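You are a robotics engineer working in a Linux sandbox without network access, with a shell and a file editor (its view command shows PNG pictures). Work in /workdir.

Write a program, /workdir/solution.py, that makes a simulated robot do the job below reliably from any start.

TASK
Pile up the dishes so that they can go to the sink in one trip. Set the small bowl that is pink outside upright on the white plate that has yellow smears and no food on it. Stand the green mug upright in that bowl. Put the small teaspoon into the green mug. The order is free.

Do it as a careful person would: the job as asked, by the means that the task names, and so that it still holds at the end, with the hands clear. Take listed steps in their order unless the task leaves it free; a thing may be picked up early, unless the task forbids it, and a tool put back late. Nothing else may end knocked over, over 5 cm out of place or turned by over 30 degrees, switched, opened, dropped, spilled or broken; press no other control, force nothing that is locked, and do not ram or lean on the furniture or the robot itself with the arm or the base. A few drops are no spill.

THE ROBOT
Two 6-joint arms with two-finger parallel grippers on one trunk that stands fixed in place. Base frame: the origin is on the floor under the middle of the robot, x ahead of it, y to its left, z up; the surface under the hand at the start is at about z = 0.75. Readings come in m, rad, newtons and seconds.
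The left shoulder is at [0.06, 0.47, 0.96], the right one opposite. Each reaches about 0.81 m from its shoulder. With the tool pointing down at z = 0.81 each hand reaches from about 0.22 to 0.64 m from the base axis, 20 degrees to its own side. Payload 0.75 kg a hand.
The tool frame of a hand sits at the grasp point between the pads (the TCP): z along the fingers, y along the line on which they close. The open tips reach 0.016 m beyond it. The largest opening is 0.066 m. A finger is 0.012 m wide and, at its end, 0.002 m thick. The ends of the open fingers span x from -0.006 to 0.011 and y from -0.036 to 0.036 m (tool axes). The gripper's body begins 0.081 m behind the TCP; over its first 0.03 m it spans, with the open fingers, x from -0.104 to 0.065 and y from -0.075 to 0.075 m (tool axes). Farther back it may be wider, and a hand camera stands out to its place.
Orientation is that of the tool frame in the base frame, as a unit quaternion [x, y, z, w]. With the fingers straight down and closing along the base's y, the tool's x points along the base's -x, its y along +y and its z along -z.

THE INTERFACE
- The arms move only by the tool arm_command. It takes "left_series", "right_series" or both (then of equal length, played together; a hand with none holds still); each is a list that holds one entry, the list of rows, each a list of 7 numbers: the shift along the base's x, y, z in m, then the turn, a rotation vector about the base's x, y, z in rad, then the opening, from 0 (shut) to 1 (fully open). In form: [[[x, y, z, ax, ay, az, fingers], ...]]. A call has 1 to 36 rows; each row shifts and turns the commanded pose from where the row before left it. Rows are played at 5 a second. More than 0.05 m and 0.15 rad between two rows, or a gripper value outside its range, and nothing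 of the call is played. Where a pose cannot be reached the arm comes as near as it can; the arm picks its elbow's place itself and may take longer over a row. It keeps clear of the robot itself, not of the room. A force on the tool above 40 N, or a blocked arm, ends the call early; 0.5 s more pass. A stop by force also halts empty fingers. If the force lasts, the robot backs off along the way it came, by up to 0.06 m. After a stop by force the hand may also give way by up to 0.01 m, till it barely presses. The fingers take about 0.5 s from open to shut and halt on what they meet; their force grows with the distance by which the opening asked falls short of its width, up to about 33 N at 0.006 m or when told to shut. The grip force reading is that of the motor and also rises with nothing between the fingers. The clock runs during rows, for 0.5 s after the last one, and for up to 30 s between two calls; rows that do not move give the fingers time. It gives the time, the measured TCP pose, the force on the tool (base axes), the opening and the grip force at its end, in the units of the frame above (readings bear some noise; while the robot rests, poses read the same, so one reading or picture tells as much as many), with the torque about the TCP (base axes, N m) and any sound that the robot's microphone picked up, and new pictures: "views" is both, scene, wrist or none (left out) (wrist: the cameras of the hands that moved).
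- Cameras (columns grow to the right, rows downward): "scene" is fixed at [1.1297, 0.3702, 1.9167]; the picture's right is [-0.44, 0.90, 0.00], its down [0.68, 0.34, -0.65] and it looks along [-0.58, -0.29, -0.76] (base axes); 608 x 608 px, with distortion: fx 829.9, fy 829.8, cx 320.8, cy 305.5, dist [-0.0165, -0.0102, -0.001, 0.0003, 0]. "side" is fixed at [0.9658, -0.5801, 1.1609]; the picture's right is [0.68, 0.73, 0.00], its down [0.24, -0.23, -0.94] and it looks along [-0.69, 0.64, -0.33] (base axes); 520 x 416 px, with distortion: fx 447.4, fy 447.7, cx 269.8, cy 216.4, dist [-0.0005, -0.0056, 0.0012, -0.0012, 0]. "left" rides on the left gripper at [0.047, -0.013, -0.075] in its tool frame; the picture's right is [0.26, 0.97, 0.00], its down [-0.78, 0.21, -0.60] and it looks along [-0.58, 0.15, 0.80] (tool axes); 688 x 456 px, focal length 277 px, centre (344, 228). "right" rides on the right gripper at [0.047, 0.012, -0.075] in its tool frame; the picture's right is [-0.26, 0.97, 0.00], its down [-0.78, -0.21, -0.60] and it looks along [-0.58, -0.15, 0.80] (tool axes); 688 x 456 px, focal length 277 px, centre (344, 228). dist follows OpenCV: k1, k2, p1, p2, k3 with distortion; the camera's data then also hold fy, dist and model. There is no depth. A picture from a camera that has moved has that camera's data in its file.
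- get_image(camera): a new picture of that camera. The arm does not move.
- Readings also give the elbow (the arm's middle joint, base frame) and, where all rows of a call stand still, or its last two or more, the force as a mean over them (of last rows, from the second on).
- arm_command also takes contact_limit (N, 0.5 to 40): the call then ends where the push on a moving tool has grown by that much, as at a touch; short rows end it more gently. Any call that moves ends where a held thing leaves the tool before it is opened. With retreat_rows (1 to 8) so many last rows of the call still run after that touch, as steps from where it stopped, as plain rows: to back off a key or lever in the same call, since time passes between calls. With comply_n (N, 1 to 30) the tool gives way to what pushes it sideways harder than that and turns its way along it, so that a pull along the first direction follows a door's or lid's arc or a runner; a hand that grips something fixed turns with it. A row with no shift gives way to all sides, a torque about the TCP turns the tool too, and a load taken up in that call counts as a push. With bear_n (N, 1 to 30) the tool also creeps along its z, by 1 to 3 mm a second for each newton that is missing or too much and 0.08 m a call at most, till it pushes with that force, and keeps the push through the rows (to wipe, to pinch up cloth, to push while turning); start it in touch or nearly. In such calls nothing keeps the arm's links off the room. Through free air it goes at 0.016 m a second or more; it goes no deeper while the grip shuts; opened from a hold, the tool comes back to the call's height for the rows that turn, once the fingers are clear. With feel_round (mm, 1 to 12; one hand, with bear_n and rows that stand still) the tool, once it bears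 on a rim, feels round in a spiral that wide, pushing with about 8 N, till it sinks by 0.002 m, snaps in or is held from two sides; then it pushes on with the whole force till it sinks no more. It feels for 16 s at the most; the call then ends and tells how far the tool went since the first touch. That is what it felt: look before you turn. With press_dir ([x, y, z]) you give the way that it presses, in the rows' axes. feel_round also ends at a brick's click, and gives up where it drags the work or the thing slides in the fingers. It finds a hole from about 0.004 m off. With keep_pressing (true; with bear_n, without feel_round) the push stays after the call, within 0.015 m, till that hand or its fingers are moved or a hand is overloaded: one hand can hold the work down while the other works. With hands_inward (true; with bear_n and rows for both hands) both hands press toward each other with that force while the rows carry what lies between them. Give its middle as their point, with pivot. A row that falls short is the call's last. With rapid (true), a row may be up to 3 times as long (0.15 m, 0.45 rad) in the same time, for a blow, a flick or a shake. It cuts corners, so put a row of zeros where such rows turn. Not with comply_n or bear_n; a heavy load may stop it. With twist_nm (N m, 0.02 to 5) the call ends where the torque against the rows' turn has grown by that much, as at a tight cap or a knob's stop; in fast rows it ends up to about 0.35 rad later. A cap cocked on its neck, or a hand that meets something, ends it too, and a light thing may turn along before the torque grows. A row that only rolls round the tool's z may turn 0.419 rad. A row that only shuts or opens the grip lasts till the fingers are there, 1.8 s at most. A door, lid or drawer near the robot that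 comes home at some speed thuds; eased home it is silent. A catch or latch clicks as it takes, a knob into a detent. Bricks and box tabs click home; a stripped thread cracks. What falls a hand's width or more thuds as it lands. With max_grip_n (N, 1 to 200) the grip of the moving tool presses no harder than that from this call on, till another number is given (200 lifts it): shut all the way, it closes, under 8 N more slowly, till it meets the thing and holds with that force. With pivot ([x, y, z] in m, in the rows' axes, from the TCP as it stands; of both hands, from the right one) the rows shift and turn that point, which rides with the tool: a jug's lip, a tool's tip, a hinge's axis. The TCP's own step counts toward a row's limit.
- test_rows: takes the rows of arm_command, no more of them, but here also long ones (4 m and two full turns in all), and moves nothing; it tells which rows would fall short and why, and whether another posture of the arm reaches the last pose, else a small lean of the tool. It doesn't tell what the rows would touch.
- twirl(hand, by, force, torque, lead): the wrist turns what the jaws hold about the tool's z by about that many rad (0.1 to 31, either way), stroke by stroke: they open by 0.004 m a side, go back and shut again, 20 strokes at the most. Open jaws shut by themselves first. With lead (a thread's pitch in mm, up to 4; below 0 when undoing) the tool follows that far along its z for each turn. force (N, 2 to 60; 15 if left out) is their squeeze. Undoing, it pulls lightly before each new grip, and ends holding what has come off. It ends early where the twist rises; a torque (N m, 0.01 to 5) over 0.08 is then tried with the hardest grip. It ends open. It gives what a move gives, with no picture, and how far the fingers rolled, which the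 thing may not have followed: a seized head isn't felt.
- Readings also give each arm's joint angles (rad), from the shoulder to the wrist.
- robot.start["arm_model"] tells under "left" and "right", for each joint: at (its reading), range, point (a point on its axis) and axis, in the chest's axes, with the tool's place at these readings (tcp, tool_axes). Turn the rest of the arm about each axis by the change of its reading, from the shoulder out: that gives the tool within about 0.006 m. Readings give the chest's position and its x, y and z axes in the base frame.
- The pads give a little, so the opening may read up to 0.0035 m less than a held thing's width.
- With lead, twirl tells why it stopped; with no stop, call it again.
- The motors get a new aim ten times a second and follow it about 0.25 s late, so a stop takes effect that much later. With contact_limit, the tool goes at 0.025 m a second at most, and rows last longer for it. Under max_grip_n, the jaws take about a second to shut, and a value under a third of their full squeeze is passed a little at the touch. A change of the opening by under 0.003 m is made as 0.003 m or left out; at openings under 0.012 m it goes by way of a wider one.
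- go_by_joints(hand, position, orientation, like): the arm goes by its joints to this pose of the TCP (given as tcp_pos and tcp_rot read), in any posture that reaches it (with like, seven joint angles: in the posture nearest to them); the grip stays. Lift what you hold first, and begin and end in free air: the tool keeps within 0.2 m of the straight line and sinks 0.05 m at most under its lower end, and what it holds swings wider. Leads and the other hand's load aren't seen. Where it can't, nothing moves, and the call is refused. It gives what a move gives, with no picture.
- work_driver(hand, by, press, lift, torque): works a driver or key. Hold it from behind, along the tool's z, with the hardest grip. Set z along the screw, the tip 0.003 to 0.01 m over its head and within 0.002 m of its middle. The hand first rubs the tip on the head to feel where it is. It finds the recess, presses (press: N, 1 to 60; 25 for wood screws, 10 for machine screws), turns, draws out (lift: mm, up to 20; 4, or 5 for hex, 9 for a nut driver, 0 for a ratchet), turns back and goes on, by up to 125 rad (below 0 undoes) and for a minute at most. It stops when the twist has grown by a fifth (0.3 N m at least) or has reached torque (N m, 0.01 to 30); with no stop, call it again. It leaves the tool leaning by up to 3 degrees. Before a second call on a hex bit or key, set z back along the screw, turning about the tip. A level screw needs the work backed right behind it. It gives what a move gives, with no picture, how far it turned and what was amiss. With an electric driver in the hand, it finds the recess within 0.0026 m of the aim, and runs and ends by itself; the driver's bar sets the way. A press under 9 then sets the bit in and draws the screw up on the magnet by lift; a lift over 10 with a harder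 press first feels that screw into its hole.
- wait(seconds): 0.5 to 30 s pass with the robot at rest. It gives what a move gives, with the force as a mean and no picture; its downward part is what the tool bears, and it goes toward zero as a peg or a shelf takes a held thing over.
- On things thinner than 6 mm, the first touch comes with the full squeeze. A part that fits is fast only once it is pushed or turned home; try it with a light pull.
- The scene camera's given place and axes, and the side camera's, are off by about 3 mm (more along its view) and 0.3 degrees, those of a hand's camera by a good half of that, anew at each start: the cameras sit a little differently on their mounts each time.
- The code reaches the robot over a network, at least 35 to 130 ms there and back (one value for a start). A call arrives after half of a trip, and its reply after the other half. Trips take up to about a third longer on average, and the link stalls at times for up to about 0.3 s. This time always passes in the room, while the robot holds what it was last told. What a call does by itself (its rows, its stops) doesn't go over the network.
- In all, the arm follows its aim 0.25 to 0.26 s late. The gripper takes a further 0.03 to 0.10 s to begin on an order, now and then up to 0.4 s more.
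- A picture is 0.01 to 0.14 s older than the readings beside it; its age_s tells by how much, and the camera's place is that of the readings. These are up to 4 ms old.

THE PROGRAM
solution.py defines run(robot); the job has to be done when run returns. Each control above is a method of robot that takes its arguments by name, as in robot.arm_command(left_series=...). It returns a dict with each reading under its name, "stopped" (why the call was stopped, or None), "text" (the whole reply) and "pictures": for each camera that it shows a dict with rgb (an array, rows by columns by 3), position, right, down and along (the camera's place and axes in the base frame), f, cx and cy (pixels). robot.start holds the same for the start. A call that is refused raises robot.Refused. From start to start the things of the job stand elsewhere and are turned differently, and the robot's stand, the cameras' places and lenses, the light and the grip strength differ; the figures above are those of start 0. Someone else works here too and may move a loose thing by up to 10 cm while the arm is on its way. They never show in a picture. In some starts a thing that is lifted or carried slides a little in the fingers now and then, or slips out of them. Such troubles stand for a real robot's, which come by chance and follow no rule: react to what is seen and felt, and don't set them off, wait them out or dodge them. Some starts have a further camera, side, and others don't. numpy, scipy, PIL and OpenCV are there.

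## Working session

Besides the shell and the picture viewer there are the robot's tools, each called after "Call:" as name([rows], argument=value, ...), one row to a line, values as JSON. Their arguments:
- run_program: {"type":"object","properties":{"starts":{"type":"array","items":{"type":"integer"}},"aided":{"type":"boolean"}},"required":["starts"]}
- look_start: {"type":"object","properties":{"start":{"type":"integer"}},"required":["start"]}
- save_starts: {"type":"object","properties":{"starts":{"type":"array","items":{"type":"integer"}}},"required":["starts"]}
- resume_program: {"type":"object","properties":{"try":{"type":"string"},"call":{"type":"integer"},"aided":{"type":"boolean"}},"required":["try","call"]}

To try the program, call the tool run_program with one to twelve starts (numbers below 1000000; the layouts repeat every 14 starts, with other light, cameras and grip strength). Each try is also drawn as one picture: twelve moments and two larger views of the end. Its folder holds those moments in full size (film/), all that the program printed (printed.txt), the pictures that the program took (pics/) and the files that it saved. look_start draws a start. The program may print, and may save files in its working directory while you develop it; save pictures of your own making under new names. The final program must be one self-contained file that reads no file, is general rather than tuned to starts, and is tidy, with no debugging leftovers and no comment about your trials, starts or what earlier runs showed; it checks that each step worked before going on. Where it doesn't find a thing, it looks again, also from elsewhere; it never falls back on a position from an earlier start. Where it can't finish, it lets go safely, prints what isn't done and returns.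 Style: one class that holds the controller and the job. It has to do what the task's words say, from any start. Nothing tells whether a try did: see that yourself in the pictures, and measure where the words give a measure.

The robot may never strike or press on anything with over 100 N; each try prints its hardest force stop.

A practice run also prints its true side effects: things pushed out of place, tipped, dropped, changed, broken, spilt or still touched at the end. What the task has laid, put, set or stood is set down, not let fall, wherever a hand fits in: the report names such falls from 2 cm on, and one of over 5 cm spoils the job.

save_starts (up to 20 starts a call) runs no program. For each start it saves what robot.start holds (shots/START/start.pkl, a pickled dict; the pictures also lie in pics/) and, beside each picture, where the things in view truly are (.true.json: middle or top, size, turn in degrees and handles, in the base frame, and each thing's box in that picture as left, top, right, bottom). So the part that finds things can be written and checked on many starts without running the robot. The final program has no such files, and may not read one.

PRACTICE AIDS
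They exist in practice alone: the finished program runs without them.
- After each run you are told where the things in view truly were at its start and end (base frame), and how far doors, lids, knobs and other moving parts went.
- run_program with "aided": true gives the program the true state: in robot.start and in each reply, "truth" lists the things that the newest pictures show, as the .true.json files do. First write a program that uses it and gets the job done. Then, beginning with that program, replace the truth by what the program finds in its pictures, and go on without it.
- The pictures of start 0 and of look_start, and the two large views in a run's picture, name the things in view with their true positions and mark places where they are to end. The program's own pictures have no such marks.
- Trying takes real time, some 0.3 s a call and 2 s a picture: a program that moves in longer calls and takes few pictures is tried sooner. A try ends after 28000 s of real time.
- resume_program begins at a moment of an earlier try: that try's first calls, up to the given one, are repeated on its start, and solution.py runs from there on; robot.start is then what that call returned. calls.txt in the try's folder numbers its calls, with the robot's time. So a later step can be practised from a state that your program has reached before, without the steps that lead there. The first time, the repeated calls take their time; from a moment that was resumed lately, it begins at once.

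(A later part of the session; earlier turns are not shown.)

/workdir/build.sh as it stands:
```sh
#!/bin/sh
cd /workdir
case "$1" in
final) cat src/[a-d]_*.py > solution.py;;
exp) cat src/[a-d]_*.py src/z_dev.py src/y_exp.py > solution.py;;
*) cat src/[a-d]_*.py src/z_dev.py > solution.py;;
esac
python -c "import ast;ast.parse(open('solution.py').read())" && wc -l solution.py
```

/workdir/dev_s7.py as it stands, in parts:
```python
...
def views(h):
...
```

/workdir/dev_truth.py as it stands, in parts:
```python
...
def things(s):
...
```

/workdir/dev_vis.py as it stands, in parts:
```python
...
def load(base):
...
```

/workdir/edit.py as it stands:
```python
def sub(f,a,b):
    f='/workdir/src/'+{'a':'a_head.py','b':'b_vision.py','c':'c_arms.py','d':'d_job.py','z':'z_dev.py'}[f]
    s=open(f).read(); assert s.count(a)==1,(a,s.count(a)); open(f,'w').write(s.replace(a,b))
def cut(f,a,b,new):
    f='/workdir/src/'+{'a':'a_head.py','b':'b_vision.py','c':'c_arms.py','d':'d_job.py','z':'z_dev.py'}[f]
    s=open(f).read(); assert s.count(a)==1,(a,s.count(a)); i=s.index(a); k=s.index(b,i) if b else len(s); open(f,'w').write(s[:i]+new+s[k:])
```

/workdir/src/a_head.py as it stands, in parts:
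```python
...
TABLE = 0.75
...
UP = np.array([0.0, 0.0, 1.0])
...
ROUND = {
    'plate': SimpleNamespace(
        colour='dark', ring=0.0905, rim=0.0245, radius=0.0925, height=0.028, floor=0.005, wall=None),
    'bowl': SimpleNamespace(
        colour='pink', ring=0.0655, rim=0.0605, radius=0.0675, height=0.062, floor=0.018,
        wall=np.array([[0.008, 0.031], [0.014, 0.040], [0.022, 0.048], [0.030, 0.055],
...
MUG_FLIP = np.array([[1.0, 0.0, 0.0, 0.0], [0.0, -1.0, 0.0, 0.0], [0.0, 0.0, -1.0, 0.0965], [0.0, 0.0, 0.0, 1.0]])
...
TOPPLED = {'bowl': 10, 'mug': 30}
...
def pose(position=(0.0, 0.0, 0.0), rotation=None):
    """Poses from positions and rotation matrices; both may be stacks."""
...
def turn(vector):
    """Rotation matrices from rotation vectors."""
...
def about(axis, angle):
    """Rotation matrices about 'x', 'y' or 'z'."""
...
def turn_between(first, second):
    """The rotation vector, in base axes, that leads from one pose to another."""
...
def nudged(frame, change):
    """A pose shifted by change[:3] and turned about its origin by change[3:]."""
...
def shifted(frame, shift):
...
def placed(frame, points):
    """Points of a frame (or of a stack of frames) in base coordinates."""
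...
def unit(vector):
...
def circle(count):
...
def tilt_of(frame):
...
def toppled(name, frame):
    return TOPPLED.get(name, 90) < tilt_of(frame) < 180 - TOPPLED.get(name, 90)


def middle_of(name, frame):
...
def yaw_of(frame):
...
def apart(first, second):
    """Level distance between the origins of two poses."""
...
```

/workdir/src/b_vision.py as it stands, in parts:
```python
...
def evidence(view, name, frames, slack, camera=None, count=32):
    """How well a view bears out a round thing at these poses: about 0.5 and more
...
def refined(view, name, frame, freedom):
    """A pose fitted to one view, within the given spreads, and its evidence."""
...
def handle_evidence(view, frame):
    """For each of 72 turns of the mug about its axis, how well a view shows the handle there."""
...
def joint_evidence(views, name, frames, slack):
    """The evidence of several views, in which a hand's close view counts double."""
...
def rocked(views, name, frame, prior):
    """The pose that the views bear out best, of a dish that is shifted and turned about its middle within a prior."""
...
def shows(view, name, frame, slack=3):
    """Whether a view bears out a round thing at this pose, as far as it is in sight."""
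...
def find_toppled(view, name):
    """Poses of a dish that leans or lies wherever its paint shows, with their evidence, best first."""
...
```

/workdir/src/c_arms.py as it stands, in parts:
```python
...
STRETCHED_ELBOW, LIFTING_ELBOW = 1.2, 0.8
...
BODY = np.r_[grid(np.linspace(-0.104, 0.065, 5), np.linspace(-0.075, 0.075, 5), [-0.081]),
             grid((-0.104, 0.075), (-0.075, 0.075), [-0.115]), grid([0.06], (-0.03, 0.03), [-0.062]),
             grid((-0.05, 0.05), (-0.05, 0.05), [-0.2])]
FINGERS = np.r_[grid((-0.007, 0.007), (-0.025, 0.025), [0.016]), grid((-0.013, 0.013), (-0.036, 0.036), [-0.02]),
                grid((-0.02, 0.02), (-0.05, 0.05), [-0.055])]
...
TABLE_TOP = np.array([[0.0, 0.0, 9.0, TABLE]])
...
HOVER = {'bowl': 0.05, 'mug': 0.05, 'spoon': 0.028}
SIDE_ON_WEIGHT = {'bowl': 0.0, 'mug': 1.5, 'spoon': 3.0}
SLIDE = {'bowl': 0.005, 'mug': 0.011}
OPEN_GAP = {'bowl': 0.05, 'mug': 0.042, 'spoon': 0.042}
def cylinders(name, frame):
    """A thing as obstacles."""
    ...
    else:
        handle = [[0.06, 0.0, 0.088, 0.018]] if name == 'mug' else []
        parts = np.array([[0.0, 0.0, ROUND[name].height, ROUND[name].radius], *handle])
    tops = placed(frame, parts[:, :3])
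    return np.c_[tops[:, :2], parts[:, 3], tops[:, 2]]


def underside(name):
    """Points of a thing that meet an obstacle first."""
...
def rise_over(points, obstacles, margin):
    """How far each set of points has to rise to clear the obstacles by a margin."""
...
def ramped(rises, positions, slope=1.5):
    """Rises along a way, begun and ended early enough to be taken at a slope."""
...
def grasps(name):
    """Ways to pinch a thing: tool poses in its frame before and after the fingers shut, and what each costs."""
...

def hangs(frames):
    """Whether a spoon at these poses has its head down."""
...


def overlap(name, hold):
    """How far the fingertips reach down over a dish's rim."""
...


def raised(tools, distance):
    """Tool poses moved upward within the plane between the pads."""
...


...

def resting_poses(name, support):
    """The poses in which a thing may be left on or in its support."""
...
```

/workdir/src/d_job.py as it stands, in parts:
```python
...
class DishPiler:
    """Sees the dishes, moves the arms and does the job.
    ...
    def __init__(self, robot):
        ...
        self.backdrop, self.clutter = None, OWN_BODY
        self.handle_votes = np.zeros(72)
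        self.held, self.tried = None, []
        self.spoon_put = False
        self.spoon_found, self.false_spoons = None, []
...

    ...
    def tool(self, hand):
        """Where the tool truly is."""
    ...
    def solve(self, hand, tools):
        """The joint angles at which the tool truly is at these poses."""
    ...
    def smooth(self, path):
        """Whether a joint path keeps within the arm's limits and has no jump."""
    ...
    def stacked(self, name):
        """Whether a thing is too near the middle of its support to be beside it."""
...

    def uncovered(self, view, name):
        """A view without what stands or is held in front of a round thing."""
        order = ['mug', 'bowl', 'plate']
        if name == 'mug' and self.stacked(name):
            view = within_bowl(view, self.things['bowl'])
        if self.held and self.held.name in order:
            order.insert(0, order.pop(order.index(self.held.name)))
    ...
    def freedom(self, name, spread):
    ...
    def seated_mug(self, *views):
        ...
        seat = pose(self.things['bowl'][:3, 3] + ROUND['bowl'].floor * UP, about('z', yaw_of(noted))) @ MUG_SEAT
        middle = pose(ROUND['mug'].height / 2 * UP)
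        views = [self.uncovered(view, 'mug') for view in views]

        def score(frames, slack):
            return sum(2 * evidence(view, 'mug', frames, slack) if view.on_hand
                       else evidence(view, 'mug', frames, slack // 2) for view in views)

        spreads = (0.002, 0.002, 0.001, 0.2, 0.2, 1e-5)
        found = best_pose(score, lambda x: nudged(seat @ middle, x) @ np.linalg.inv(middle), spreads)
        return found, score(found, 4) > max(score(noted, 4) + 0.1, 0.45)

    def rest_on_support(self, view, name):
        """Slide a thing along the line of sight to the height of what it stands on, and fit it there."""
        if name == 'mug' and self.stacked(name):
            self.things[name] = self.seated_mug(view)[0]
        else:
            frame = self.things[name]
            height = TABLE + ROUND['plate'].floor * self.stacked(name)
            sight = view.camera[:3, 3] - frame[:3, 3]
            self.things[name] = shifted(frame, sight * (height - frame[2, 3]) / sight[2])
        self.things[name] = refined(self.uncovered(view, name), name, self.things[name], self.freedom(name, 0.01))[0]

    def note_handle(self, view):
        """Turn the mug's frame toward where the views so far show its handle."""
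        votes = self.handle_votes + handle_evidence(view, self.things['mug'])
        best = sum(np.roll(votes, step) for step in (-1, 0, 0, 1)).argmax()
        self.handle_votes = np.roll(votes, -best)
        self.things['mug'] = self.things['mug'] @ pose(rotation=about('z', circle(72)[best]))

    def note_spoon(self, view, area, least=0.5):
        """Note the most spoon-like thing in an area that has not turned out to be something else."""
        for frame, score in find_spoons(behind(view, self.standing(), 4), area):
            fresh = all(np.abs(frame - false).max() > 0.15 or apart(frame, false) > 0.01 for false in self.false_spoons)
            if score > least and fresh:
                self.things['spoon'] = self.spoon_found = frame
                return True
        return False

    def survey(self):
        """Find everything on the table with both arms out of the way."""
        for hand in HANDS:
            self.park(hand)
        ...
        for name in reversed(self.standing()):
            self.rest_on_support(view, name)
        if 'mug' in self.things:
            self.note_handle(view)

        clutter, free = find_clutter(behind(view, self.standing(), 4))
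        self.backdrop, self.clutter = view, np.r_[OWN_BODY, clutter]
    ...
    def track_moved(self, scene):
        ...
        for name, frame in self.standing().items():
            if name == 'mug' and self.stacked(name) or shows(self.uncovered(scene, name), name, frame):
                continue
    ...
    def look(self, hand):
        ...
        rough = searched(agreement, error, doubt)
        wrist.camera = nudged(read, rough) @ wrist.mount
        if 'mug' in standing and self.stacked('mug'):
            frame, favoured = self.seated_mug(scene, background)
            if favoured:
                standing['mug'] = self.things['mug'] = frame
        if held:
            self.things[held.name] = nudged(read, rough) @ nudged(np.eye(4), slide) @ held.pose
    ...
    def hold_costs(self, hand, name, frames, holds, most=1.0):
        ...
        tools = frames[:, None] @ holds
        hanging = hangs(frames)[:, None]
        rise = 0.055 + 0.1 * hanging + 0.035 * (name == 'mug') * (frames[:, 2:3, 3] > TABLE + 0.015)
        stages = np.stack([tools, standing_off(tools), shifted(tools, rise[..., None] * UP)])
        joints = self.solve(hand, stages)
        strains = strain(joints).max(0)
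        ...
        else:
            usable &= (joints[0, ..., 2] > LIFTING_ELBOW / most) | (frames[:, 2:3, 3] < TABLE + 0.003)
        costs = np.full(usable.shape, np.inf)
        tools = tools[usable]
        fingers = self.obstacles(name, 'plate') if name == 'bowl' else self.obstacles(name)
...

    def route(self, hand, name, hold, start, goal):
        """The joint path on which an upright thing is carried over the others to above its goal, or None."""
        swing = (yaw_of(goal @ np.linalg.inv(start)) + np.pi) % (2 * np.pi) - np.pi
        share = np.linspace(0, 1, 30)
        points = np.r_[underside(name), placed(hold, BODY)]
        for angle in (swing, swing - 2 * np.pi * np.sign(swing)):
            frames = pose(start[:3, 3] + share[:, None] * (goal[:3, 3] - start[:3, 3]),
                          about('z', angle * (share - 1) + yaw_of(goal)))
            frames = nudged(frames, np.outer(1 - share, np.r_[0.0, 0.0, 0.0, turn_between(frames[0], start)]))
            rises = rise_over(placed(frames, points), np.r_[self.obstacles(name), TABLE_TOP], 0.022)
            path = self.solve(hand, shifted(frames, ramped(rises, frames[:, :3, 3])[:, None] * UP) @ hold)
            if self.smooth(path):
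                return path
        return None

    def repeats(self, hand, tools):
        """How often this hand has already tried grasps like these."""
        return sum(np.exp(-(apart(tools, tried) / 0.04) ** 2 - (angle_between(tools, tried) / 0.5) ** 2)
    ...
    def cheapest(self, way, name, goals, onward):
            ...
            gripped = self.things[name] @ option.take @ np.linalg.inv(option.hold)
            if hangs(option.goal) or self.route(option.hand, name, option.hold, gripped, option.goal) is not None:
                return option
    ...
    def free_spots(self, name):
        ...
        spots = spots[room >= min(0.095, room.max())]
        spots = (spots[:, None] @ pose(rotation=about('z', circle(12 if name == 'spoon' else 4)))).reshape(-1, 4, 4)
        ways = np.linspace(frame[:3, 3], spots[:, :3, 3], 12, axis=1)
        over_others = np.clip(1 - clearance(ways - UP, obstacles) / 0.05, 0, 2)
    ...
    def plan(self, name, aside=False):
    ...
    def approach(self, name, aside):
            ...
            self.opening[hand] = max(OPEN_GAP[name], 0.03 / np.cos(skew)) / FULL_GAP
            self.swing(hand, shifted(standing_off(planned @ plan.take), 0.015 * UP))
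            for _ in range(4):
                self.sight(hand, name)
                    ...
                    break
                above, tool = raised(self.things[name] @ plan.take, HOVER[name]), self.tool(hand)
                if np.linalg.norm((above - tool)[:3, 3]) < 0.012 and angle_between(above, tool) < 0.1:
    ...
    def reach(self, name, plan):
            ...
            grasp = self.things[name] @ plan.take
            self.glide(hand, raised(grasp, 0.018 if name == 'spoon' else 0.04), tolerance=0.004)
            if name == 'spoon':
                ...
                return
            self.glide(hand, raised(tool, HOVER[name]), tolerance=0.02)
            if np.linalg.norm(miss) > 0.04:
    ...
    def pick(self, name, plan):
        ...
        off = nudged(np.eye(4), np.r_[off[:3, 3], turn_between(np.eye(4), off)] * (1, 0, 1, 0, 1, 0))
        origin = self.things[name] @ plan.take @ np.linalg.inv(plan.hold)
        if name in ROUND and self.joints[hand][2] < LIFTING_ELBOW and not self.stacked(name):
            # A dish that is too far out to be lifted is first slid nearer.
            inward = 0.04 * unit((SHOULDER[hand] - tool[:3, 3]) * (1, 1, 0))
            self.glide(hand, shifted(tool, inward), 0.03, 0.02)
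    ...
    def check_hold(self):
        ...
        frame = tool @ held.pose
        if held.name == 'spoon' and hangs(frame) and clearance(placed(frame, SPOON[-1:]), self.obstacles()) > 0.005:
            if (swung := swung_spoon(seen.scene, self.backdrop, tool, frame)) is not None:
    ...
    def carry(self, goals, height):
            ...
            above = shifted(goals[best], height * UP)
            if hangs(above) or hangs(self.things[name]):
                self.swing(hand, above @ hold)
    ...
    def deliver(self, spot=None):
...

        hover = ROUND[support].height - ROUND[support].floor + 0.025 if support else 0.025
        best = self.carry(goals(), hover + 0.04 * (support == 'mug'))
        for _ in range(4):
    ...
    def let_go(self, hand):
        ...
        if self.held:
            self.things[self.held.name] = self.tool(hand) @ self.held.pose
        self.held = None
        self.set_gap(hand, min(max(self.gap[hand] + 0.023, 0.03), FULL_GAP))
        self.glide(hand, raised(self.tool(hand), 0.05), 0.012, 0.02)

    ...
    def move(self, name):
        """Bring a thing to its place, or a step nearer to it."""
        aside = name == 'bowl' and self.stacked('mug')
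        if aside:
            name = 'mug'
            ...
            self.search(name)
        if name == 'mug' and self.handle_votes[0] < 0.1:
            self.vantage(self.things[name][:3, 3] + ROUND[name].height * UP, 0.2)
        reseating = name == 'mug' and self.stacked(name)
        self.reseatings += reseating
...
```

```bash
cd /workdir && cat slips.sh; ls runs/048_start237; cat runs/048_start237/printed.txt; for s in 234 235 236 238 239 240 242 243 244 245; do echo == $s; cat runs/048_start$s/printed.txt; done; cat mkexp.py; cat dev_x1.py; cat dev_x2.py; cat dev_view.py
```

```text
#!/bin/sh
for d in runs/$1*; do s=$(grep -E 'SLIDE|left the tool|slipped' $d/printed.txt | grep -v '^Trouble: the .* arm was' | awk '/STOPPED/{printf "!"} /slipped/{printf "(slip)"} /SLIDE/{ if ($0 ~ /g0.0000/) printf "%s0 ", toupper(substr($3,1,1)); else printf "%s ", substr($3,1,1)}'); printf "%s | " "$(basename $d | sed 's/_start/:/;s/^0//') $s"; done; echo
calls.txt
film
film.png
pics
printed.txt
solution.py
Trouble: the left arm was stopped: stopped in row 11 (left hand): the held thing left the tool; the commanded pose is now the measured one
Trouble: the left arm was stopped: stopped in row 10 (left hand): the held thing left the tool; the commanded pose is now the measured one
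Trouble: the mug is not where it was
Trouble: the mug is not where it was
Trouble: the mug is not where it was
Trouble: the mug is not where it was
Trouble: the mug is not where it was
Trouble: the mug is not where it was
Trouble: the mug is not where it was
Trouble: the mug is not where it was
Trouble: the mug is not where it was
Not done: the mug was not seen in its place in the bowl.
Not done: the spoon was not seen in its place in the mug.
== 234
== 235
Trouble: the left arm was stopped: stopped in row 10 (left hand): the held thing left the tool; the commanded pose is now the measured one
== 236
== 238
Trouble: the right arm was stopped: stopped in row 11 (right hand): the held thing left the tool; the commanded pose is now the measured one
Trouble: the spoon does not stay in its place
== 239
== 240
== 242
Trouble: the left arm was stopped: stopped in row 9 (left hand): the held thing left the tool; the commanded pose is now the measured one
== 243
Trouble: the right arm was stopped: stopped in row 10 (right hand): the held thing left the tool; the commanded pose is now the measured one
== 244
== 245
"""mkexp.py RUN CALL : y_exp.py that restores the job's state as of the last snapshot at or before CALL"""
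from dev_lib import *
import base64,zlib
log,snaps=pickle.load(open(glob.glob(f'runs/{sys.argv[1]}*')[0]+'/log.pkl','rb')); c=int(sys.argv[2])
sn=[s for s in snaps if s[0] in('survey','look','sight') and s[2]<=c][-1]
st=dict(sn[3] if sn[2]==c else sn[4])
for k in('joints','gap','now'): st.pop(k,None)
body=sys.argv[3] if len(sys.argv)>3 else 'super().run()'
open('src/y_exp.py','w').write(f'''
import base64 as _b, zlib as _z
class _Exp(_Dev):
    def run(self):
        vars(self).update(_pickle.loads(_z.decompress(_b.b64decode({base64.b64encode(zlib.compress(pickle.dumps(st)))!r}))))
        {body}


_Job = _Exp
''')
print(sn[0],sn[2])
from dev_view import *
from multiprocessing import Pool
# free-pose search on logged surveys
def one(tag):
    try: R=Run(tag)
    except Exception: return []
    out=[]; seen=set()
    for s in R.looks:
        if s[0]!='survey' or 'mug' not in s[5] or 'bowl' not in s[5]: continue
        key=tuple(np.round(np.r_[s[5]['mug']['centre'],s[5]['bowl']['centre']],2))
        if key in seen: continue
        seen.add(key)
        j=R.job(s[4]); j.held=None; v=make_view(R.pics(s)['scene'],j.casts.get('scene'))
        for name in ('mug','bowl'):
            u=j.uncovered(v,name); t0=time.time()
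            noted=evidence(u,name,j.things[name],2,count=80) if name in j.things else 0
            f=find_toppled(u,name)
            out.append((tag,s[2],name,j.stacked('mug'),s[5][name]['tilt'],noted,f[0][1] if f else -9,tilt_of(f[0][0]) if f else 0,time.time()-t0, np.round(middle_of(name,f[0][0])[:3,3]-s[5][name]['centre'],3) if f else None))
    return out
if __name__=='__main__':
    tags=[d.split('/')[1] for d in sorted(glob.glob('runs/*/log.pkl')) if d.split('/')[1][:3] in sys.argv[1:]]
    with Pool(2) as p: rows=sum(p.map(one,tags,1),[])
    pickle.dump(rows,open('/tmp/x1.pkl','wb'))
    for r in rows:
        tl=min(r[7],180-r[7])
        if r[4]>TOPPLED[r[2]] or (tl>TOPPLED[r[2]] and r[6]>r[5]-0.05): print(*r[:5],'noted %.2f free %.2f tilt %.0f %.1fs'%r[5:9],r[9])
    for name in ('mug','bowl'):
        for st in (0,1):
            A=np.array([r[5:8] for r in rows if r[2]==name and r[3]==st and r[4]<=TOPPLED[name]])
            print(name,st,len(A),'noted',np.percentile(A[:,0],[0,2,10,50]).round(2),'gain',np.percentile(A[:,1]-A[:,0],[2,50,90,98,100]).round(2),'tilt',np.percentile(np.minimum(A[:,2],180-A[:,2]),[50,90,98,100]).round())
from dev_view import *
ims=[]
for a in sys.argv[1:]:
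    tag,n,name=a.split(':'); R=Run(tag); s=[x for x in R.looks if x[0]=='survey' and x[2]==int(n)][0]
    j=R.job(s[4]); j.held=None; P=R.pics(s); v=make_view(P['scene'],j.casts.get('scene')); u=j.uncovered(v,name)
    f=find_toppled(u,name)
    for th in ({name:j.things[name]} if name in j.things else {},{name:f[0][0]}):
        im=draw(v,P['scene']['rgb'],th,scale=3); c=project(v,np.array([s[5][name]['centre']]))[0]*3
        ims.append(np.clip(1.3*cv2.getRectSubPix(im,(400,400),tuple(map(float,c))),0,255).astype(np.uint8))
sheet(ims,4)
from dev_lib import *
from PIL import Image
import copy
class Run:
    def __init__(s,tag):
        s.dir=glob.glob(f'/workdir/runs/{tag}*')[0]; s.log,s.snaps=pickle.load(open(s.dir+'/log.pkl','rb'))
        s.files={}; 
        nums={c:sorted(glob.glob(f'{s.dir}/pics/*_{c}.png')) for c in ('scene','left','right','side')}
        for n,name,kw,rep in s.log:
            for c in rep['pictures']: s.files[n,c]=nums[c].pop(0)
        s.looks=[x for x in s.snaps if x[0] in('look','survey')]
    def pic(s,n,c):
        rep=[e for e in s.log if e[0]==n][0][3]
        return dict(rep['pictures'][c],rgb=np.array(Image.open(s.files[n,c]).convert('RGB')))
    def pics(s,snap):
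        kind,hand,n=snap[:3]
        if n==0: return {c:s.pic(0,c) for c in ('scene','left','right')}
        out={}
        for (k,c) in sorted(s.files):
            if k>n and k<=n+2 and c not in out: out[c]=s.pic(k,c)
        return out
    def find(s,n): return min(s.looks,key=lambda x:abs(x[2]+(2 if x[0]=='look' else 1)-n))
    def job(s,state):
        j=DishPiler.__new__(DishPiler); vars(j).update(copy.deepcopy(state)); j.park=lambda h:None; return j
def draw(v,rgb,things,camera=None,scale=1):
    camera=v.camera if camera is None else camera
    im=cv2.resize(np.ascontiguousarray(rgb[:,:,::-1]),None,fx=scale,fy=scale,interpolation=cv2.INTER_CUBIC)
    for n,f in things.items():
        if n=='spoon': P=spoon_points(SPOON[:,0],(-1,1))
        else:
            P=outline(v,n,f,camera,40)[0]
            if n=='mug': P=np.r_[P,np.insert(HANDLE,1,0.0,axis=1)]
        for u in project(v,placed(f,P),camera):
            if abs(u).max()<3000: cv2.circle(im,tuple(int(round(a)) for a in (u+0.5)*scale-0.5),1,(255,255,0),-1)
    return im
def panel(R,snap,state=None,gain=1.0):
    kind,hand,n,before,after,truth=snap; st=state or after; P=R.pics(snap); j=R.job(st)
    v=make_view(P['scene']); im=draw(v,P['scene']['rgb'],j.things,scale=1.5)
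    c=project(v,(j.tool(hand)[:3,3] if hand else j.things.get('plate',pose((0.4,0,0.8)))[:3,3]+(0.08,0,0.03))[None])[0]*1.5
    a=cv2.getRectSubPix(im,(342,342),(float(c[0]),float(c[1])))
    if hand:
        w=make_view(P[hand]); cam=j.tool(hand)@np.linalg.inv(forward(hand,j.joints[hand]))@w.camera
        b=draw(w,P[hand]['rgb'],j.things,cam,0.75)
    else: b=cv2.resize(P['scene']['rgb'][133:,:,::-1],(516,342))
    out=np.hstack([a,b]); out=np.clip(out*gain,0,255).astype(np.uint8); cv2.putText(out,str(n+(2 if hand else 1)),(4,18),0,0.6,(0,255,255),2); return out
def sheet(ims,cols,path='viz/a.png'):
    while len(ims)%cols: ims.append(np.zeros_like(ims[0]))
    cv2.imwrite(path,np.vstack([np.hstack(ims[i:i+cols]) for i in range(0,len(ims),cols)]))
if __name__=='__main__':
    R=Run(sys.argv[1]); sheet([panel(R,R.find(int(n)),gain=1.25) for n in sys.argv[2:]],2)
```

```bash
cd /workdir && rm -rf bak/src_052 && cp -r src bak/src_052 && cat > /tmp/e1.py <<'E'
from edit import *
# ---- arms
sub('c',"""        handle = [[0.06, 0.0, 0.088, 0.018]] if name == 'mug' else []
        parts = np.array([[0.0, 0.0, ROUND[name].height, ROUND[name].radius], *handle])
    tops = placed(frame, parts[:, :3])
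    return np.c_[tops[:, :2], parts[:, 3], tops[:, 2]]
""","""        levels = ROUND[name].height * np.array((0.0, 0.5, 1.0) if toppled(name, frame) else [1.0])
        handle = [[0.06, 0.0, 0.088, 0.018]] if name == 'mug' else []
        parts = np.array([[0.0, 0.0, level, ROUND[name].radius] for level in levels] + handle)
    tops = placed(frame, parts[:, :3])
    return np.c_[tops[:, :2], parts[:, 3], tops[:, 2] + parts[:, 3] * toppled(name, frame)]
""")
cut('c',"def hangs(frames):","def overlap",'''def hangs(name, frames):
    """Whether this is the spoon and has its head down at these poses."""
    return (name == 'spoon') & (frames[..., 2, 0] < -0.5)


''')
cut('c',"def raised(tools","def resting_poses",'''def way_out(name, frames):
    """The way in which open fingers come clear of a thing: upward, and out of the opening of a toppled dish."""
    return unit(UP + frames[..., :3, 2] * (name in ROUND))


def raised(tools, distance, way):
    """Tool poses moved the given way as far as it lies within the plane between the pads."""
    closing = tools[..., :3, 1]
    return shifted(tools, distance * unit(way - closing * (closing * way).sum(-1, keepdims=True)))


def standing_off(tools, way):
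    """Where the hand stands to look at what it is about to take or has let go."""
    return shifted(raised(tools, 0.03, way), -0.04 * tools[..., :3, 2])


''')
sub('c',"""SLIDE = {""","""# Carried things keep this far above the others, so that they still pass if they slide in the fingers.
HEADROOM = {'bowl': 0.037, 'mug': 0.037, 'spoon': 0.022}
SLIDE = {""")
sub('a',"""    return TOPPLED.get(name, 90) < tilt_of(frame) < 180 - TOPPLED.get(name, 90)
""","""    return name in TOPPLED and tilt_of(frame) > TOPPLED[name]
""")
# ---- job
sub('d',"""        self.handle_votes = np.zeros(72)
        self.held, self.tried = None, []
""","""        self.handle_votes = np.zeros((2, 72))
        self.held, self.tried, self.way_out = None, [], UP
""")
sub('d','''    def uncovered(self, view, name):''','''    def seated(self, name):
        """Whether this is the mug and it stands in the bowl, where it can rock."""
        return name == 'mug' and self.stacked(name) and not toppled(name, self.things[name])

    def uncovered(self, view, name):''')
sub('d',"""        if name == 'mug' and self.stacked(name):
            view = within_bowl""","""        if self.seated(name):
            view = within_bowl""")
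sub('d',"""        if name == 'mug' and self.stacked(name):
            return np.array([0.002, 0.002, 0.001, 0.04, 0.04, 1e-5])
""","""        if toppled(name, self.things[name]):
            return np.array([0.004, 0.004, 0.004, 0.08, 0.08, 0.08])
        if self.seated(name):
            return np.array([0.002, 0.002, 0.001, 0.04, 0.04, 1e-5])
""")
cut('d',"        middle = pose(ROUND['mug'].height / 2 * UP)\n","    def note_spoon",'''        views = [self.uncovered(view, 'mug') for view in views]
        found = rocked(views, 'mug', seat, np.diag(np.square([0.002, 0.002, 0.001, 0.2, 0.2, 1e-5])))
        scores = joint_evidence(views, 'mug', np.stack([found, noted]), 4)
        return found, scores[0] > max(scores[1] + 0.1, 0.45)

    def rest_on_support(self, view, name):
        """Slide a thing along the line of sight to the height of what it stands on, and fit it there."""
        if self.seated(name):
            self.things[name] = self.seated_mug(view)[0]
        else:
            frame = self.things[name]
            height = TABLE + ROUND['plate'].floor * self.stacked(name)
            sight = view.camera[:3, 3] - frame[:3, 3]
            self.things[name] = shifted(frame, sight * (height - frame[2, 3]) / sight[2])
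        self.things[name] = refined(self.uncovered(view, name), name, self.things[name], self.freedom(name, 0.01))[0]

    def note_toppled(self, view, name):
        """Note a dish as leaning or lying if a view bears that out far better than its noted pose."""
        noted = evidence(self.uncovered(view, name), name, self.things[name], 2, count=80) if name in self.things else 0
        if noted > 0.4:
            return
        for frame, score in find_toppled(view if name == 'mug' else self.uncovered(view, name), name)[:1]:
            if toppled(name, frame) and score > max(noted + 0.25, 0.5):
                self.things[name] = frame
                self.handle_votes *= name != 'mug'

    def refit_leaning(self, scene, wrist):
        """Fit the dishes that may lean to both views. How high a toppled one lies shows only in the two together."""
        for name, frame in self.standing().items():
            if self.seated(name):
                found, favoured = self.seated_mug(scene, wrist)
                self.things[name] = found if favoured else frame
            elif toppled(name, frame):
                depth = np.r_[0.015 * unit(scene.camera[:3, 3] - frame[:3, 3]), 0.0, 0.0, 0.0]
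                prior = np.diag(np.square([0.003] * 3 + [0.15] * 3)) + np.outer(depth, depth)
                self.things[name] = rocked([self.uncovered(view, name) for view in (scene, wrist)], name, frame, prior)

    def note_handle(self, view):
        """Turn the mug's frame toward where the views so far show its handle.
        The handle sits nearer to the opening, and so it also tells the ends of a toppled mug apart."""
        ends = self.things['mug'] @ np.stack([np.eye(4), MUG_FLIP])
        votes = self.handle_votes + [handle_evidence(view, end) for end in ends]
        smoothed = sum(np.roll(votes, step, 1) for step in (-1, 0, 0, 1))
        end, best = divmod(smoothed[:1 + toppled('mug', ends[0])].argmax(), 72)
        self.handle_votes = np.stack([np.roll(votes[end], -best), np.roll(votes[1 - end], best)])
        self.things['mug'] = ends[end] @ pose(rotation=about('z', circle(72)[best]))

''')
sub('d',"""            self.rest_on_support(view, name)
        if 'mug' in self.things:
""","""            self.rest_on_support(view, name)
        for name in ('mug', 'bowl'):
            self.note_toppled(view, name)
        if 'mug' in self.things:
""")
sub('d',"""            if name == 'mug' and self.stacked(name) or shows(""","""            if self.seated(name) or toppled(name, frame) or shows(""")
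sub('d',"""        if 'mug' in standing and self.stacked('mug'):
            frame, favoured = self.seated_mug(scene, background)
            if favoured:
                standing['mug'] = self.things['mug'] = frame
""","""        self.refit_leaning(scene, background)
        standing = self.standing()
""")
sub('d',"""        wrist.camera = nudged(read, rough) @ wrist.mount
""","""        wrist.camera = background.camera = nudged(read, rough) @ wrist.mount
""")
sub('d',"""        hanging = hangs(frames)[:, None]
        rise = 0.055 + 0.1 * hanging + 0.035 * (name == 'mug') * (frames[:, 2:3, 3] > TABLE + 0.015)
        stages = np.stack([tools, standing_off(tools), shifted(tools, rise[..., None] * UP)])
""","""        hanging = hangs(name, frames)[:, None]
        rise = 0.033 + HEADROOM[name] + 0.1 * hanging + 0.025 * (name == 'mug') * (frames[:, 2:3, 3] > TABLE + 0.015)
        stages = np.stack([tools, standing_off(tools, way_out(name, frames)[:, None]),
                           shifted(tools, rise[..., None] * UP)])
""")
sub('d',"""| (frames[:, 2:3, 3] < TABLE + 0.003)
""","""| (frames[:, 2:3, 3] < TABLE + 0.003)
            usable &= placed(tools, FINGERS[:4])[..., 2].min(-1) > TABLE + 0.018
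""")
cut('d',"    def route(self","    def repeats",'''    def route(self, hand, name, hold, start, goal):
        """The joint path on which a thing is righted and carried over the others to above its goal, or None."""
        swing = turn_between(start, goal)[2]
        share = np.linspace(0, 1, 30)
        points = np.r_[underside(name), placed(hold, BODY)]
        obstacles = np.r_[self.obstacles(name) + (0.0, 0.0, 0.0, HEADROOM[name] - 0.022), TABLE_TOP]
        for angle in (swing, swing - 2 * np.pi * np.sign(swing)):
            turns = about('z', angle * (share - 1) + yaw_of(goal))
            lean = np.outer(np.clip(1 - 2 * share, 0, 1), turn_between(np.eye(3), turns[0].T @ start[:3, :3]))
            frames = pose(start[:3, 3] + share[:, None] * (goal[:3, 3] - start[:3, 3]), turns @ turn(lean))
            rises = rise_over(placed(frames, points), obstacles, 0.022)
            path = self.solve(hand, shifted(frames, ramped(rises, frames[:, :3, 3])[:, None] * UP) @ hold)
            if self.smooth(path):
                return path
        return None

''')
sub('d',"if hangs(option.goal) or self.route(","if hangs(name, option.goal) or self.route(")
sub('d',"""        spots = (spots[:, None] @ pose(rotation=about('z', circle(12 if name == 'spoon' else 4)))).reshape(-1, 4, 4)
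""","""        turns = circle(12 if name == 'spoon' or toppled(name, frame) else 4)
        spots = (spots[:, None] @ pose(rotation=about('z', turns))).reshape(-1, 4, 4)
""")
sub('d',"""            self.swing(hand, shifted(standing_off(planned @ plan.take), 0.015 * UP))
""","""            self.way_out = way_out(name, planned)
            self.swing(hand, shifted(standing_off(planned @ plan.take, self.way_out), 0.015 * UP))
""")
sub('d',"raised(self.things[name] @ plan.take, HOVER[name]), self.tool(hand)","raised(self.things[name] @ plan.take, HOVER[name], self.way_out), self.tool(hand)")
sub('d',"raised(grasp, 0.018 if name == 'spoon' else 0.04), tol","raised(grasp, 0.018 if name == 'spoon' else 0.04, self.way_out), tol")
sub('d',"raised(tool, HOVER[name]), tol","raised(tool, HOVER[name], self.way_out), tol")
sub('d',"""        origin = self.things[name] @ plan.take @ np.linalg.inv(plan.hold)
""","""        origin = self.things[name] @ plan.take @ np.linalg.inv(plan.hold)
        if toppled(name, origin):
            origin = plan.goal
""")
sub('d',"""        if name in ROUND and self.joints[hand][2] < LIFTING_ELBOW and not self.stacked(name):""","""        elif name in ROUND and self.joints[hand][2] < LIFTING_ELBOW and not self.stacked(name):""")
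sub('d',"if held.name == 'spoon' and hangs(frame) and","if hangs(held.name, frame) and")
sub('d',"if hangs(above) or hangs(self.things[name]):","if hangs(name, above) or hangs(name, self.things[name]):")
sub('d',"""        hover = ROUND[support].height - ROUND[support].floor + 0.025 if support else 0.025
""","""        hover = ROUND[support].height - ROUND[support].floor + HEADROOM[name] + 0.003 if support else 0.025
""")
sub('d',"""            self.things[self.held.name] = self.tool(hand) @ self.held.pose
        self.held = None
""","""            self.things[self.held.name] = self.tool(hand) @ self.held.pose
            self.way_out = way_out(self.held.name, self.things[self.held.name])
        self.held = None
""")
sub('d',"raised(self.tool(hand), 0.05), 0.012","raised(self.tool(hand), 0.05, self.way_out), 0.012")
sub('d',"""        aside = name == 'bowl' and self.stacked('mug')
""","""        aside = name == 'bowl' and (self.stacked('mug') or toppled('mug', self.things['mug']))
""")
sub('d',"""        if name == 'mug' and self.handle_votes[0] < 0.1:
            self.vantage(self.things[name][:3, 3] + ROUND[name].height * UP, 0.2)
""","""        if toppled(name, self.things[name]) or name == 'mug' and self.handle_votes[0, 0] < 0.1:
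            self.vantage(middle_of(name, self.things[name])[:3, 3], 0.25)
""")
E
python /tmp/e1.py 2>&1 || (cd /workdir && PYTHONPATH=/workdir python /tmp/e1.py); ./build.sh; cat dev_lib.py; cat dev_plan5.py
```

```text
1858 solution.py
import os,sys,time,pickle,glob,json
exec(''.join(open(f).read() for f in sorted(glob.glob('/workdir/src/[a-d]_*.py'))))
from dev_truth import things
np.set_printoptions(precision=3,suppress=True,linewidth=200)
from dev_lib import *
from multiprocessing import Pool
class R: pass
def one(s):
    rng=np.random.default_rng(s)
    r=R(); r.start=pickle.load(open(f'shots/{s}/start.pkl','rb'))
    r.get_image=lambda camera: r.start
    j=DishPiler(r); j.park=lambda h:None; j.survey(); out='%2d'%s
    T0=dict(j.things)
    for k,mv in enumerate((None,'bowl','plate','plate')):
        j.things=dict(T0)
        if mv:
            for _ in range(500):
                f=shifted(T0[mv],heading(rng.uniform(2,4.3))*rng.uniform(0.03,0.1))
                if f[0,3]>0.18+ROUND[mv].radius and clearance(f[None,:3,3]-UP,j.obstacles(mv)[np.r_[0,2:len(j.obstacles(mv))]])>ROUND[mv].radius: j.things[mv]=f; break
        out+=' |'+(' %s(%.2f %.2f)'%(mv[0],*j.things[mv][:2,3]) if mv else '')
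        for n in ('bowl','mug','spoon'):
            for _ in range(3):
                try: p=j.plan(n)
                except RuntimeError: out+=' NONE'; break
                out+=' %.1f%s'%(p.cost,'R'*(p.way!='direct')); j.things[n]=p.goal
                if p.way=='direct': break
    return out
if __name__=='__main__':
    with Pool(2) as p: print('\n'.join(p.map(one,map(int,sys.argv[1:]))))
```

```bash
cd /workdir && grep -c "way_out" src/d_job.py && cat > dev_y1.py <<'E'
from dev_lib import *
from multiprocessing import Pool
class R: pass
def lying(xy,d,side):
    f=pose((*xy,TABLE+0.039),about('z',d)@about('y',np.pi/2)@about('z',side*np.radians(64)))@pose(-0.0475*UP)
    return f
def one(s):
    rng=np.random.default_rng(s)
    r=R(); r.start=pickle.load(open(f'shots/{s}/start.pkl','rb'))
    r.get_image=lambda camera: r.start
    j=DishPiler(r); j.park=lambda h:None; j.survey(); out='%2d'%s
    m0=j.things['mug'][:2,3]; j.things['bowl']=shifted(j.things['plate'],0.005*UP); p0=j.things['plate'][:2,3]
    xy=m0+0.25*(p0-m0)
    out+=' (%.2f %.2f)'%tuple(xy); t0=time.time()
    for d in circle(12):
        j.things['mug']=lying(xy,d,rng.choice([-1,1]))
        try: p=j.plan('mug'); out+=' %4.1f%s%s'%(p.cost,p.hand[0],'R' if p.way!='direct' else ' ')
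        except RuntimeError: out+='   --  '
    return out+' %.0fs'%(time.time()-t0)
if __name__=='__main__':
    t,h,r=grasps('bowl'); print(placed(t,FINGERS[:4])[...,2].min())
    with Pool(2) as p: print('\n'.join(p.map(one,map(int,sys.argv[1:]))))
E
python dev_y1.py 0 1 2 3 4 5 6 7 8 9 10 11 12 13; python dev_plan5.py 0 1 2 3 4 5 6 7 8 9 10 11 12 13
```

```text
9
0.023915687547000852
 0 (0.46 0.00)   --   19.7lR  8.2lR  5.4l   6.5l   8.7l    --     --    7.2r   5.4r   5.8r  17.0rR 10s
 1 (0.55 -0.08)   --     --     --   22.6lR 20.5rR  5.4r    --   15.8r   8.0r   6.7r  11.4r    --   7s
 2 (0.43 -0.02)   --   14.8lR  8.5l  10.7l  18.8rR  6.1r   5.7r   7.4r  16.1r   5.5r   4.8r  16.3rR 9s
 3 (0.49 0.09)   --   15.1lR  4.4l   4.2l   5.7l   8.7lR  4.0l   4.8l   6.0r    --   22.4rR   --   7s
 4 (0.52 0.09)   --   25.6lR  9.3l  10.5lR  6.5l   7.7l   6.3l  23.0lR   --     --     --     --   8s
 5 (0.42 0.03)   --   11.8lR  4.9l   9.0lR  9.1lR  8.3lR  4.2l  14.6rR   --     --     --     --   8s
 6 (0.56 0.09)   --     --    9.9lR  6.2l   7.0l   6.8l   3.9l   4.3l  18.4lR   --     --     --   8s
 7 (0.46 0.06)   --   13.1lR  7.4lR  7.2lR  9.5lR  8.0l   4.0l   4.5l   5.0r   4.6r  11.2rR 26.6rR 9s
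 8 (0.58 -0.11)   --     --     --     --   15.6rR  3.5r   4.4r   6.3r   5.2r   4.9r  10.6r    --   7s
 9 (0.51 -0.06)   --     --   18.8lR   --   16.7rR  5.1r   5.4r  11.4r   5.5r   5.5r   4.8r  25.7rR 9s
10 (0.47 -0.24)   --     --   30.0rR  7.7r   3.6r   6.2r  18.7rR   --   10.4r   5.2r   3.8r  11.6r  6s
11 (0.57 0.05)   --     --   15.7lR  6.9l   8.6lR  8.8lR  4.1l   6.6l  12.5rR 29.1rR   --     --   10s
12 (0.46 -0.05)   --   26.3lR 10.0lR  7.8lR  9.1lR 12.4lR   --   19.9rR  6.9r   4.4r   7.9rR 13.5rR 10s
13 (0.53 0.07)   --   26.5lR 10.9lR  8.4lR  5.8l   9.6l   4.8l   7.0l  10.5rR  9.1rR 19.9rR   --   9s
 0 | 0.6 1.7 8.7R 1.3 | b(0.38 0.21) 0.1 1.7 8.7R 1.3 | p(0.28 -0.02) 0.6 1.7 8.4R 1.1 | p(0.27 -0.06) 0.8 1.7 8.6R 1.2
 1 | 0.1 3.2 0.9 | b(0.26 0.17) 0.4 3.2 0.9 | p(0.30 -0.19) 0.1 3.3 0.9 | p(0.32 -0.15) 0.1 3.3 0.8
 2 | 0.1 1.9 6.6R 1.2 | b(0.31 0.07) 0.1 1.9 6.6R 1.2 | p(0.28 -0.22) 0.1 1.9 6.3R 1.0 | p(0.28 -0.18) 0.1 1.9 6.0R 1.1
 3 | 0.3 3.6 7.6R 2.7 | b(0.26 0.22) 0.4 3.6 7.6R 2.7 | p(0.32 -0.18) 1.1 5.2R 1.2 6.9R 3.2 | p(0.34 -0.08) 0.1 1.8 6.3R 3.0
 4 | 0.0 1.6 5.7R 1.2 | b(0.37 0.17) 0.0 1.6 5.7R 1.2 | p(0.33 -0.06) 0.0 1.6 5.1R 2.4 | p(0.29 -0.04) 0.0 1.6 4.1R 1.5
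 5 | 1.9 1.9 2.2 | b(0.32 0.19) 1.2 1.9 2.2 | p(0.33 -0.12) 2.3 1.7 0.8 | p(0.35 -0.06) 3.1 1.6 1.1
 6 | 0.0 2.7 6.6R 2.4 | b(0.28 0.23) 0.0 2.7 6.6R 2.4 | p(0.29 -0.01) 0.0 2.7 6.6R 2.4 | p(0.27 -0.04) 0.0 3.4 5.3R 1.0
 7 | 0.1 1.7 2.8 | b(0.26 0.15) 0.1 1.7 2.8 | p(0.27 -0.15) 0.5 2.3 2.3 | p(0.27 -0.15) 0.5 2.4 2.3
 8 | 0.4 6.0 5.9R 1.3 | b(0.26 0.12) 0.2 6.0 5.9R 1.3 | p(0.29 -0.20) 0.4 6.0 5.6R 1.4 | p(0.32 -0.18) 0.4 6.0 5.7R 1.6
 9 | 1.6 2.7 1.5 | b(0.30 0.15) 0.3 2.7 1.5 | p(0.28 -0.13) 0.1 2.8 1.1 | p(0.28 -0.18) 1.6 2.8 1.6
10 | 0.0 1.1 1.5 | b(0.25 -0.07) 0.0 1.1 1.5 | p(0.31 -0.34) 0.0 1.1 1.5 | p(0.30 -0.31) 0.0 1.1 1.5
11 | 0.0 4.2 1.2 | b(0.38 0.19) 0.0 4.2 1.2 | p(0.28 -0.11) 0.0 4.1 1.2 | p(0.28 -0.07) 0.0 4.2 1.2
12 | 0.4 1.7 2.9 | b(0.35 0.22) 0.1 1.7 2.9 | p(0.29 -0.07) 0.4 1.7 2.9 | p(0.29 -0.07) 0.4 1.7 2.9
13 | 0.1 1.7 4.5R 1.6 | b(0.28 0.15) 0.0 1.7 4.5R 1.6 | p(0.30 -0.10) 0.1 1.7 4.3R 1.3 | p(0.28 0.01) 0.1 1.7 4.8R 1.4
```

Call:
resume_program(try="038_start131", call=62, aided=true)

```text
start 131: the program ran to its end; ended at 225 s after 64 calls; force stops 0; side effects: shelf mug tipped; shelf mug was dropped, not set down; mug was let fall 10 cm into its place; picture: runs/053_start131/film.png
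truly, at the start (base frame, m): small bowl middle [0.389, 0.251, 0.781], turned 11.0 degrees; curry plate middle [0.382, -0.108, 0.764], turned -100.0 degrees; mug middle [0.454, 0.084, 0.797], turned -3.0 degrees; teaspoon middle [0.619, -0.108, 0.757], turned 7.0 degrees; tumbler middle [0.53, 0.345, 0.796], turned -90.0 degrees; toothpick holder middle [0.279, -0.311, 0.764], turned -46.0 degrees; bread crumb middle [0.61, 0.2, 0.752], turned -90.0 degrees; holder cap middle [0.255, -0.334, 0.764], turned -49.0 degrees; mug middle [0.665, 0.325, 0.797], turned 110.0 degrees
truly, at the end (base frame, m): small bowl middle [0.382, -0.12, 0.786], turned -31.0 degrees; curry plate middle [0.382, -0.109, 0.764], turned -100.0 degrees; mug middle [0.447, 0.108, 0.781], turned -31.0 degrees; teaspoon middle [0.619, -0.108, 0.757], turned 7.0 degrees; jug lid middle [0.482, -0.552, 0.97], turned 28.0 degrees; water jug middle [0.46, -0.564, 0.859], turned 28.0 degrees; holder cap middle [0.255, -0.334, 0.764], turned -49.0 degrees; toothpick holder middle [0.279, -0.311, 0.764], turned -46.0 degrees; yoghurt plate middle [0.296, -0.655, 0.764], turned -15.0 degrees; jug lid middle [0.551, -0.72, 0.997], turned 2.0 degrees; tumbler middle [0.53, 0.345, 0.796], turned -90.0 degrees; water jug middle [0.529, -0.721, 0.869], turned 2.0 degrees
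                                                                                                                                                                                                                                                                                                                                                                                                                                                                                                                                                                                                                                                                                                                                                                                                                                                                                                                                                                                                                                                                                                                                                                                                                                                                                                                                                                                                                                                                                                                                                                                                                                                                                                                                                                                                                                                                                                                                                                                                                                                                                                                                                                                                                                                                                                                                                                                                                                                                                                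                           
TILTS {'b': 0, 'p': 0, 'm': 89, 's': 0}
END calls 64 clock 225.1 cpu 17
```

```bash
cd /workdir && cut -c1-220 runs/053_start131/printed.txt | grep -v '^ *$'
```

```text
1 94s SURVEY m (0.411 0.072 0.789 t89)[3 -4 1 T89] b (0.381 -0.120 0.750 t0)[-1 0 -5 T0] s (0.625 -0.108 0.750 t0)[6 -0 0 T0]
4 100s look r S:b W: e[-2, -6, -9] r[-2.7, 0.3, 0.1] g0.0659 
7 106s look r S:bm W: e[2, -1, -4] r[-2.5, -2.3, 1.6] g0.0659 
11 117s look l S:bm W: e[-3, 11, -6] r[0.7, 1.5, 0.4] g0.0659 
14 121s look l S:bm W: e[-3, 11, -6] r[0.7, 1.5, 0.4] g0.0659 
18 130s look r S:b W: e[4, 0, -2] r[-2.2, -1.2, 1.2] g0.0659 
21 134s look r S:bm W: e[0, 0, -7] r[-2.0, -0.9, 0.7] g0.0659 
25 148s look l S:bm W: e[-4, 8, -10] r[1.1, 1.0, 0.6] g0.0659 
28 151s look l S:bm W: e[-5, 15, -12] r[4.4, 1.9, -2.0] g0.0659 
Trouble: the plate was not found
33 161s SURVEY m (0.409 0.073 0.789 t89)[0 -3 -2 T89] b (0.381 -0.120 0.750 t0)[-1 0 -5 T0] s (0.623 -0.109 0.750 t0)[4 -1 0 T0]
36 165s look r S:b W: e[-2, -6, -8] r[-2.9, 0.3, 0.2] g0.0659 
39 171s look r S:bm W: e[2, -2, -4] r[-2.2, -2.6, 1.0] g0.0659 
43 182s look l S:bm W: e[-3, 10, -6] r[1.0, 0.7, 0.1] g0.0659 
46 186s look l S:bm W: e[-3, 11, -6] r[0.7, 1.5, 0.4] g0.0659 
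50 194s look r S:b W: e[4, 1, -2] r[-2.3, -1.0, 1.1] g0.0659 
53 198s look r S:b W: e[0, 0, -7] r[-2.1, -0.8, 0.7] g0.0659 
57 212s look l S:b W: e[-3, 7, -10] r[1.2, 1.0, 0.3] g0.0659 
60 216s look l S:bm W: e[-6, 12, -13] r[4.2, 2.0, -1.5] g0.0659 
Trouble: the plate was not found
Not done: the bowl was not seen in its place on the plate.
Not done: the mug was not seen in its place in the bowl.
Not done: the spoon was not seen in its place in the mug.
TILTS {'b': 0, 'p': 0, 'm': 89, 's': 0}
END calls 64 clock 225.1 cpu 17
```

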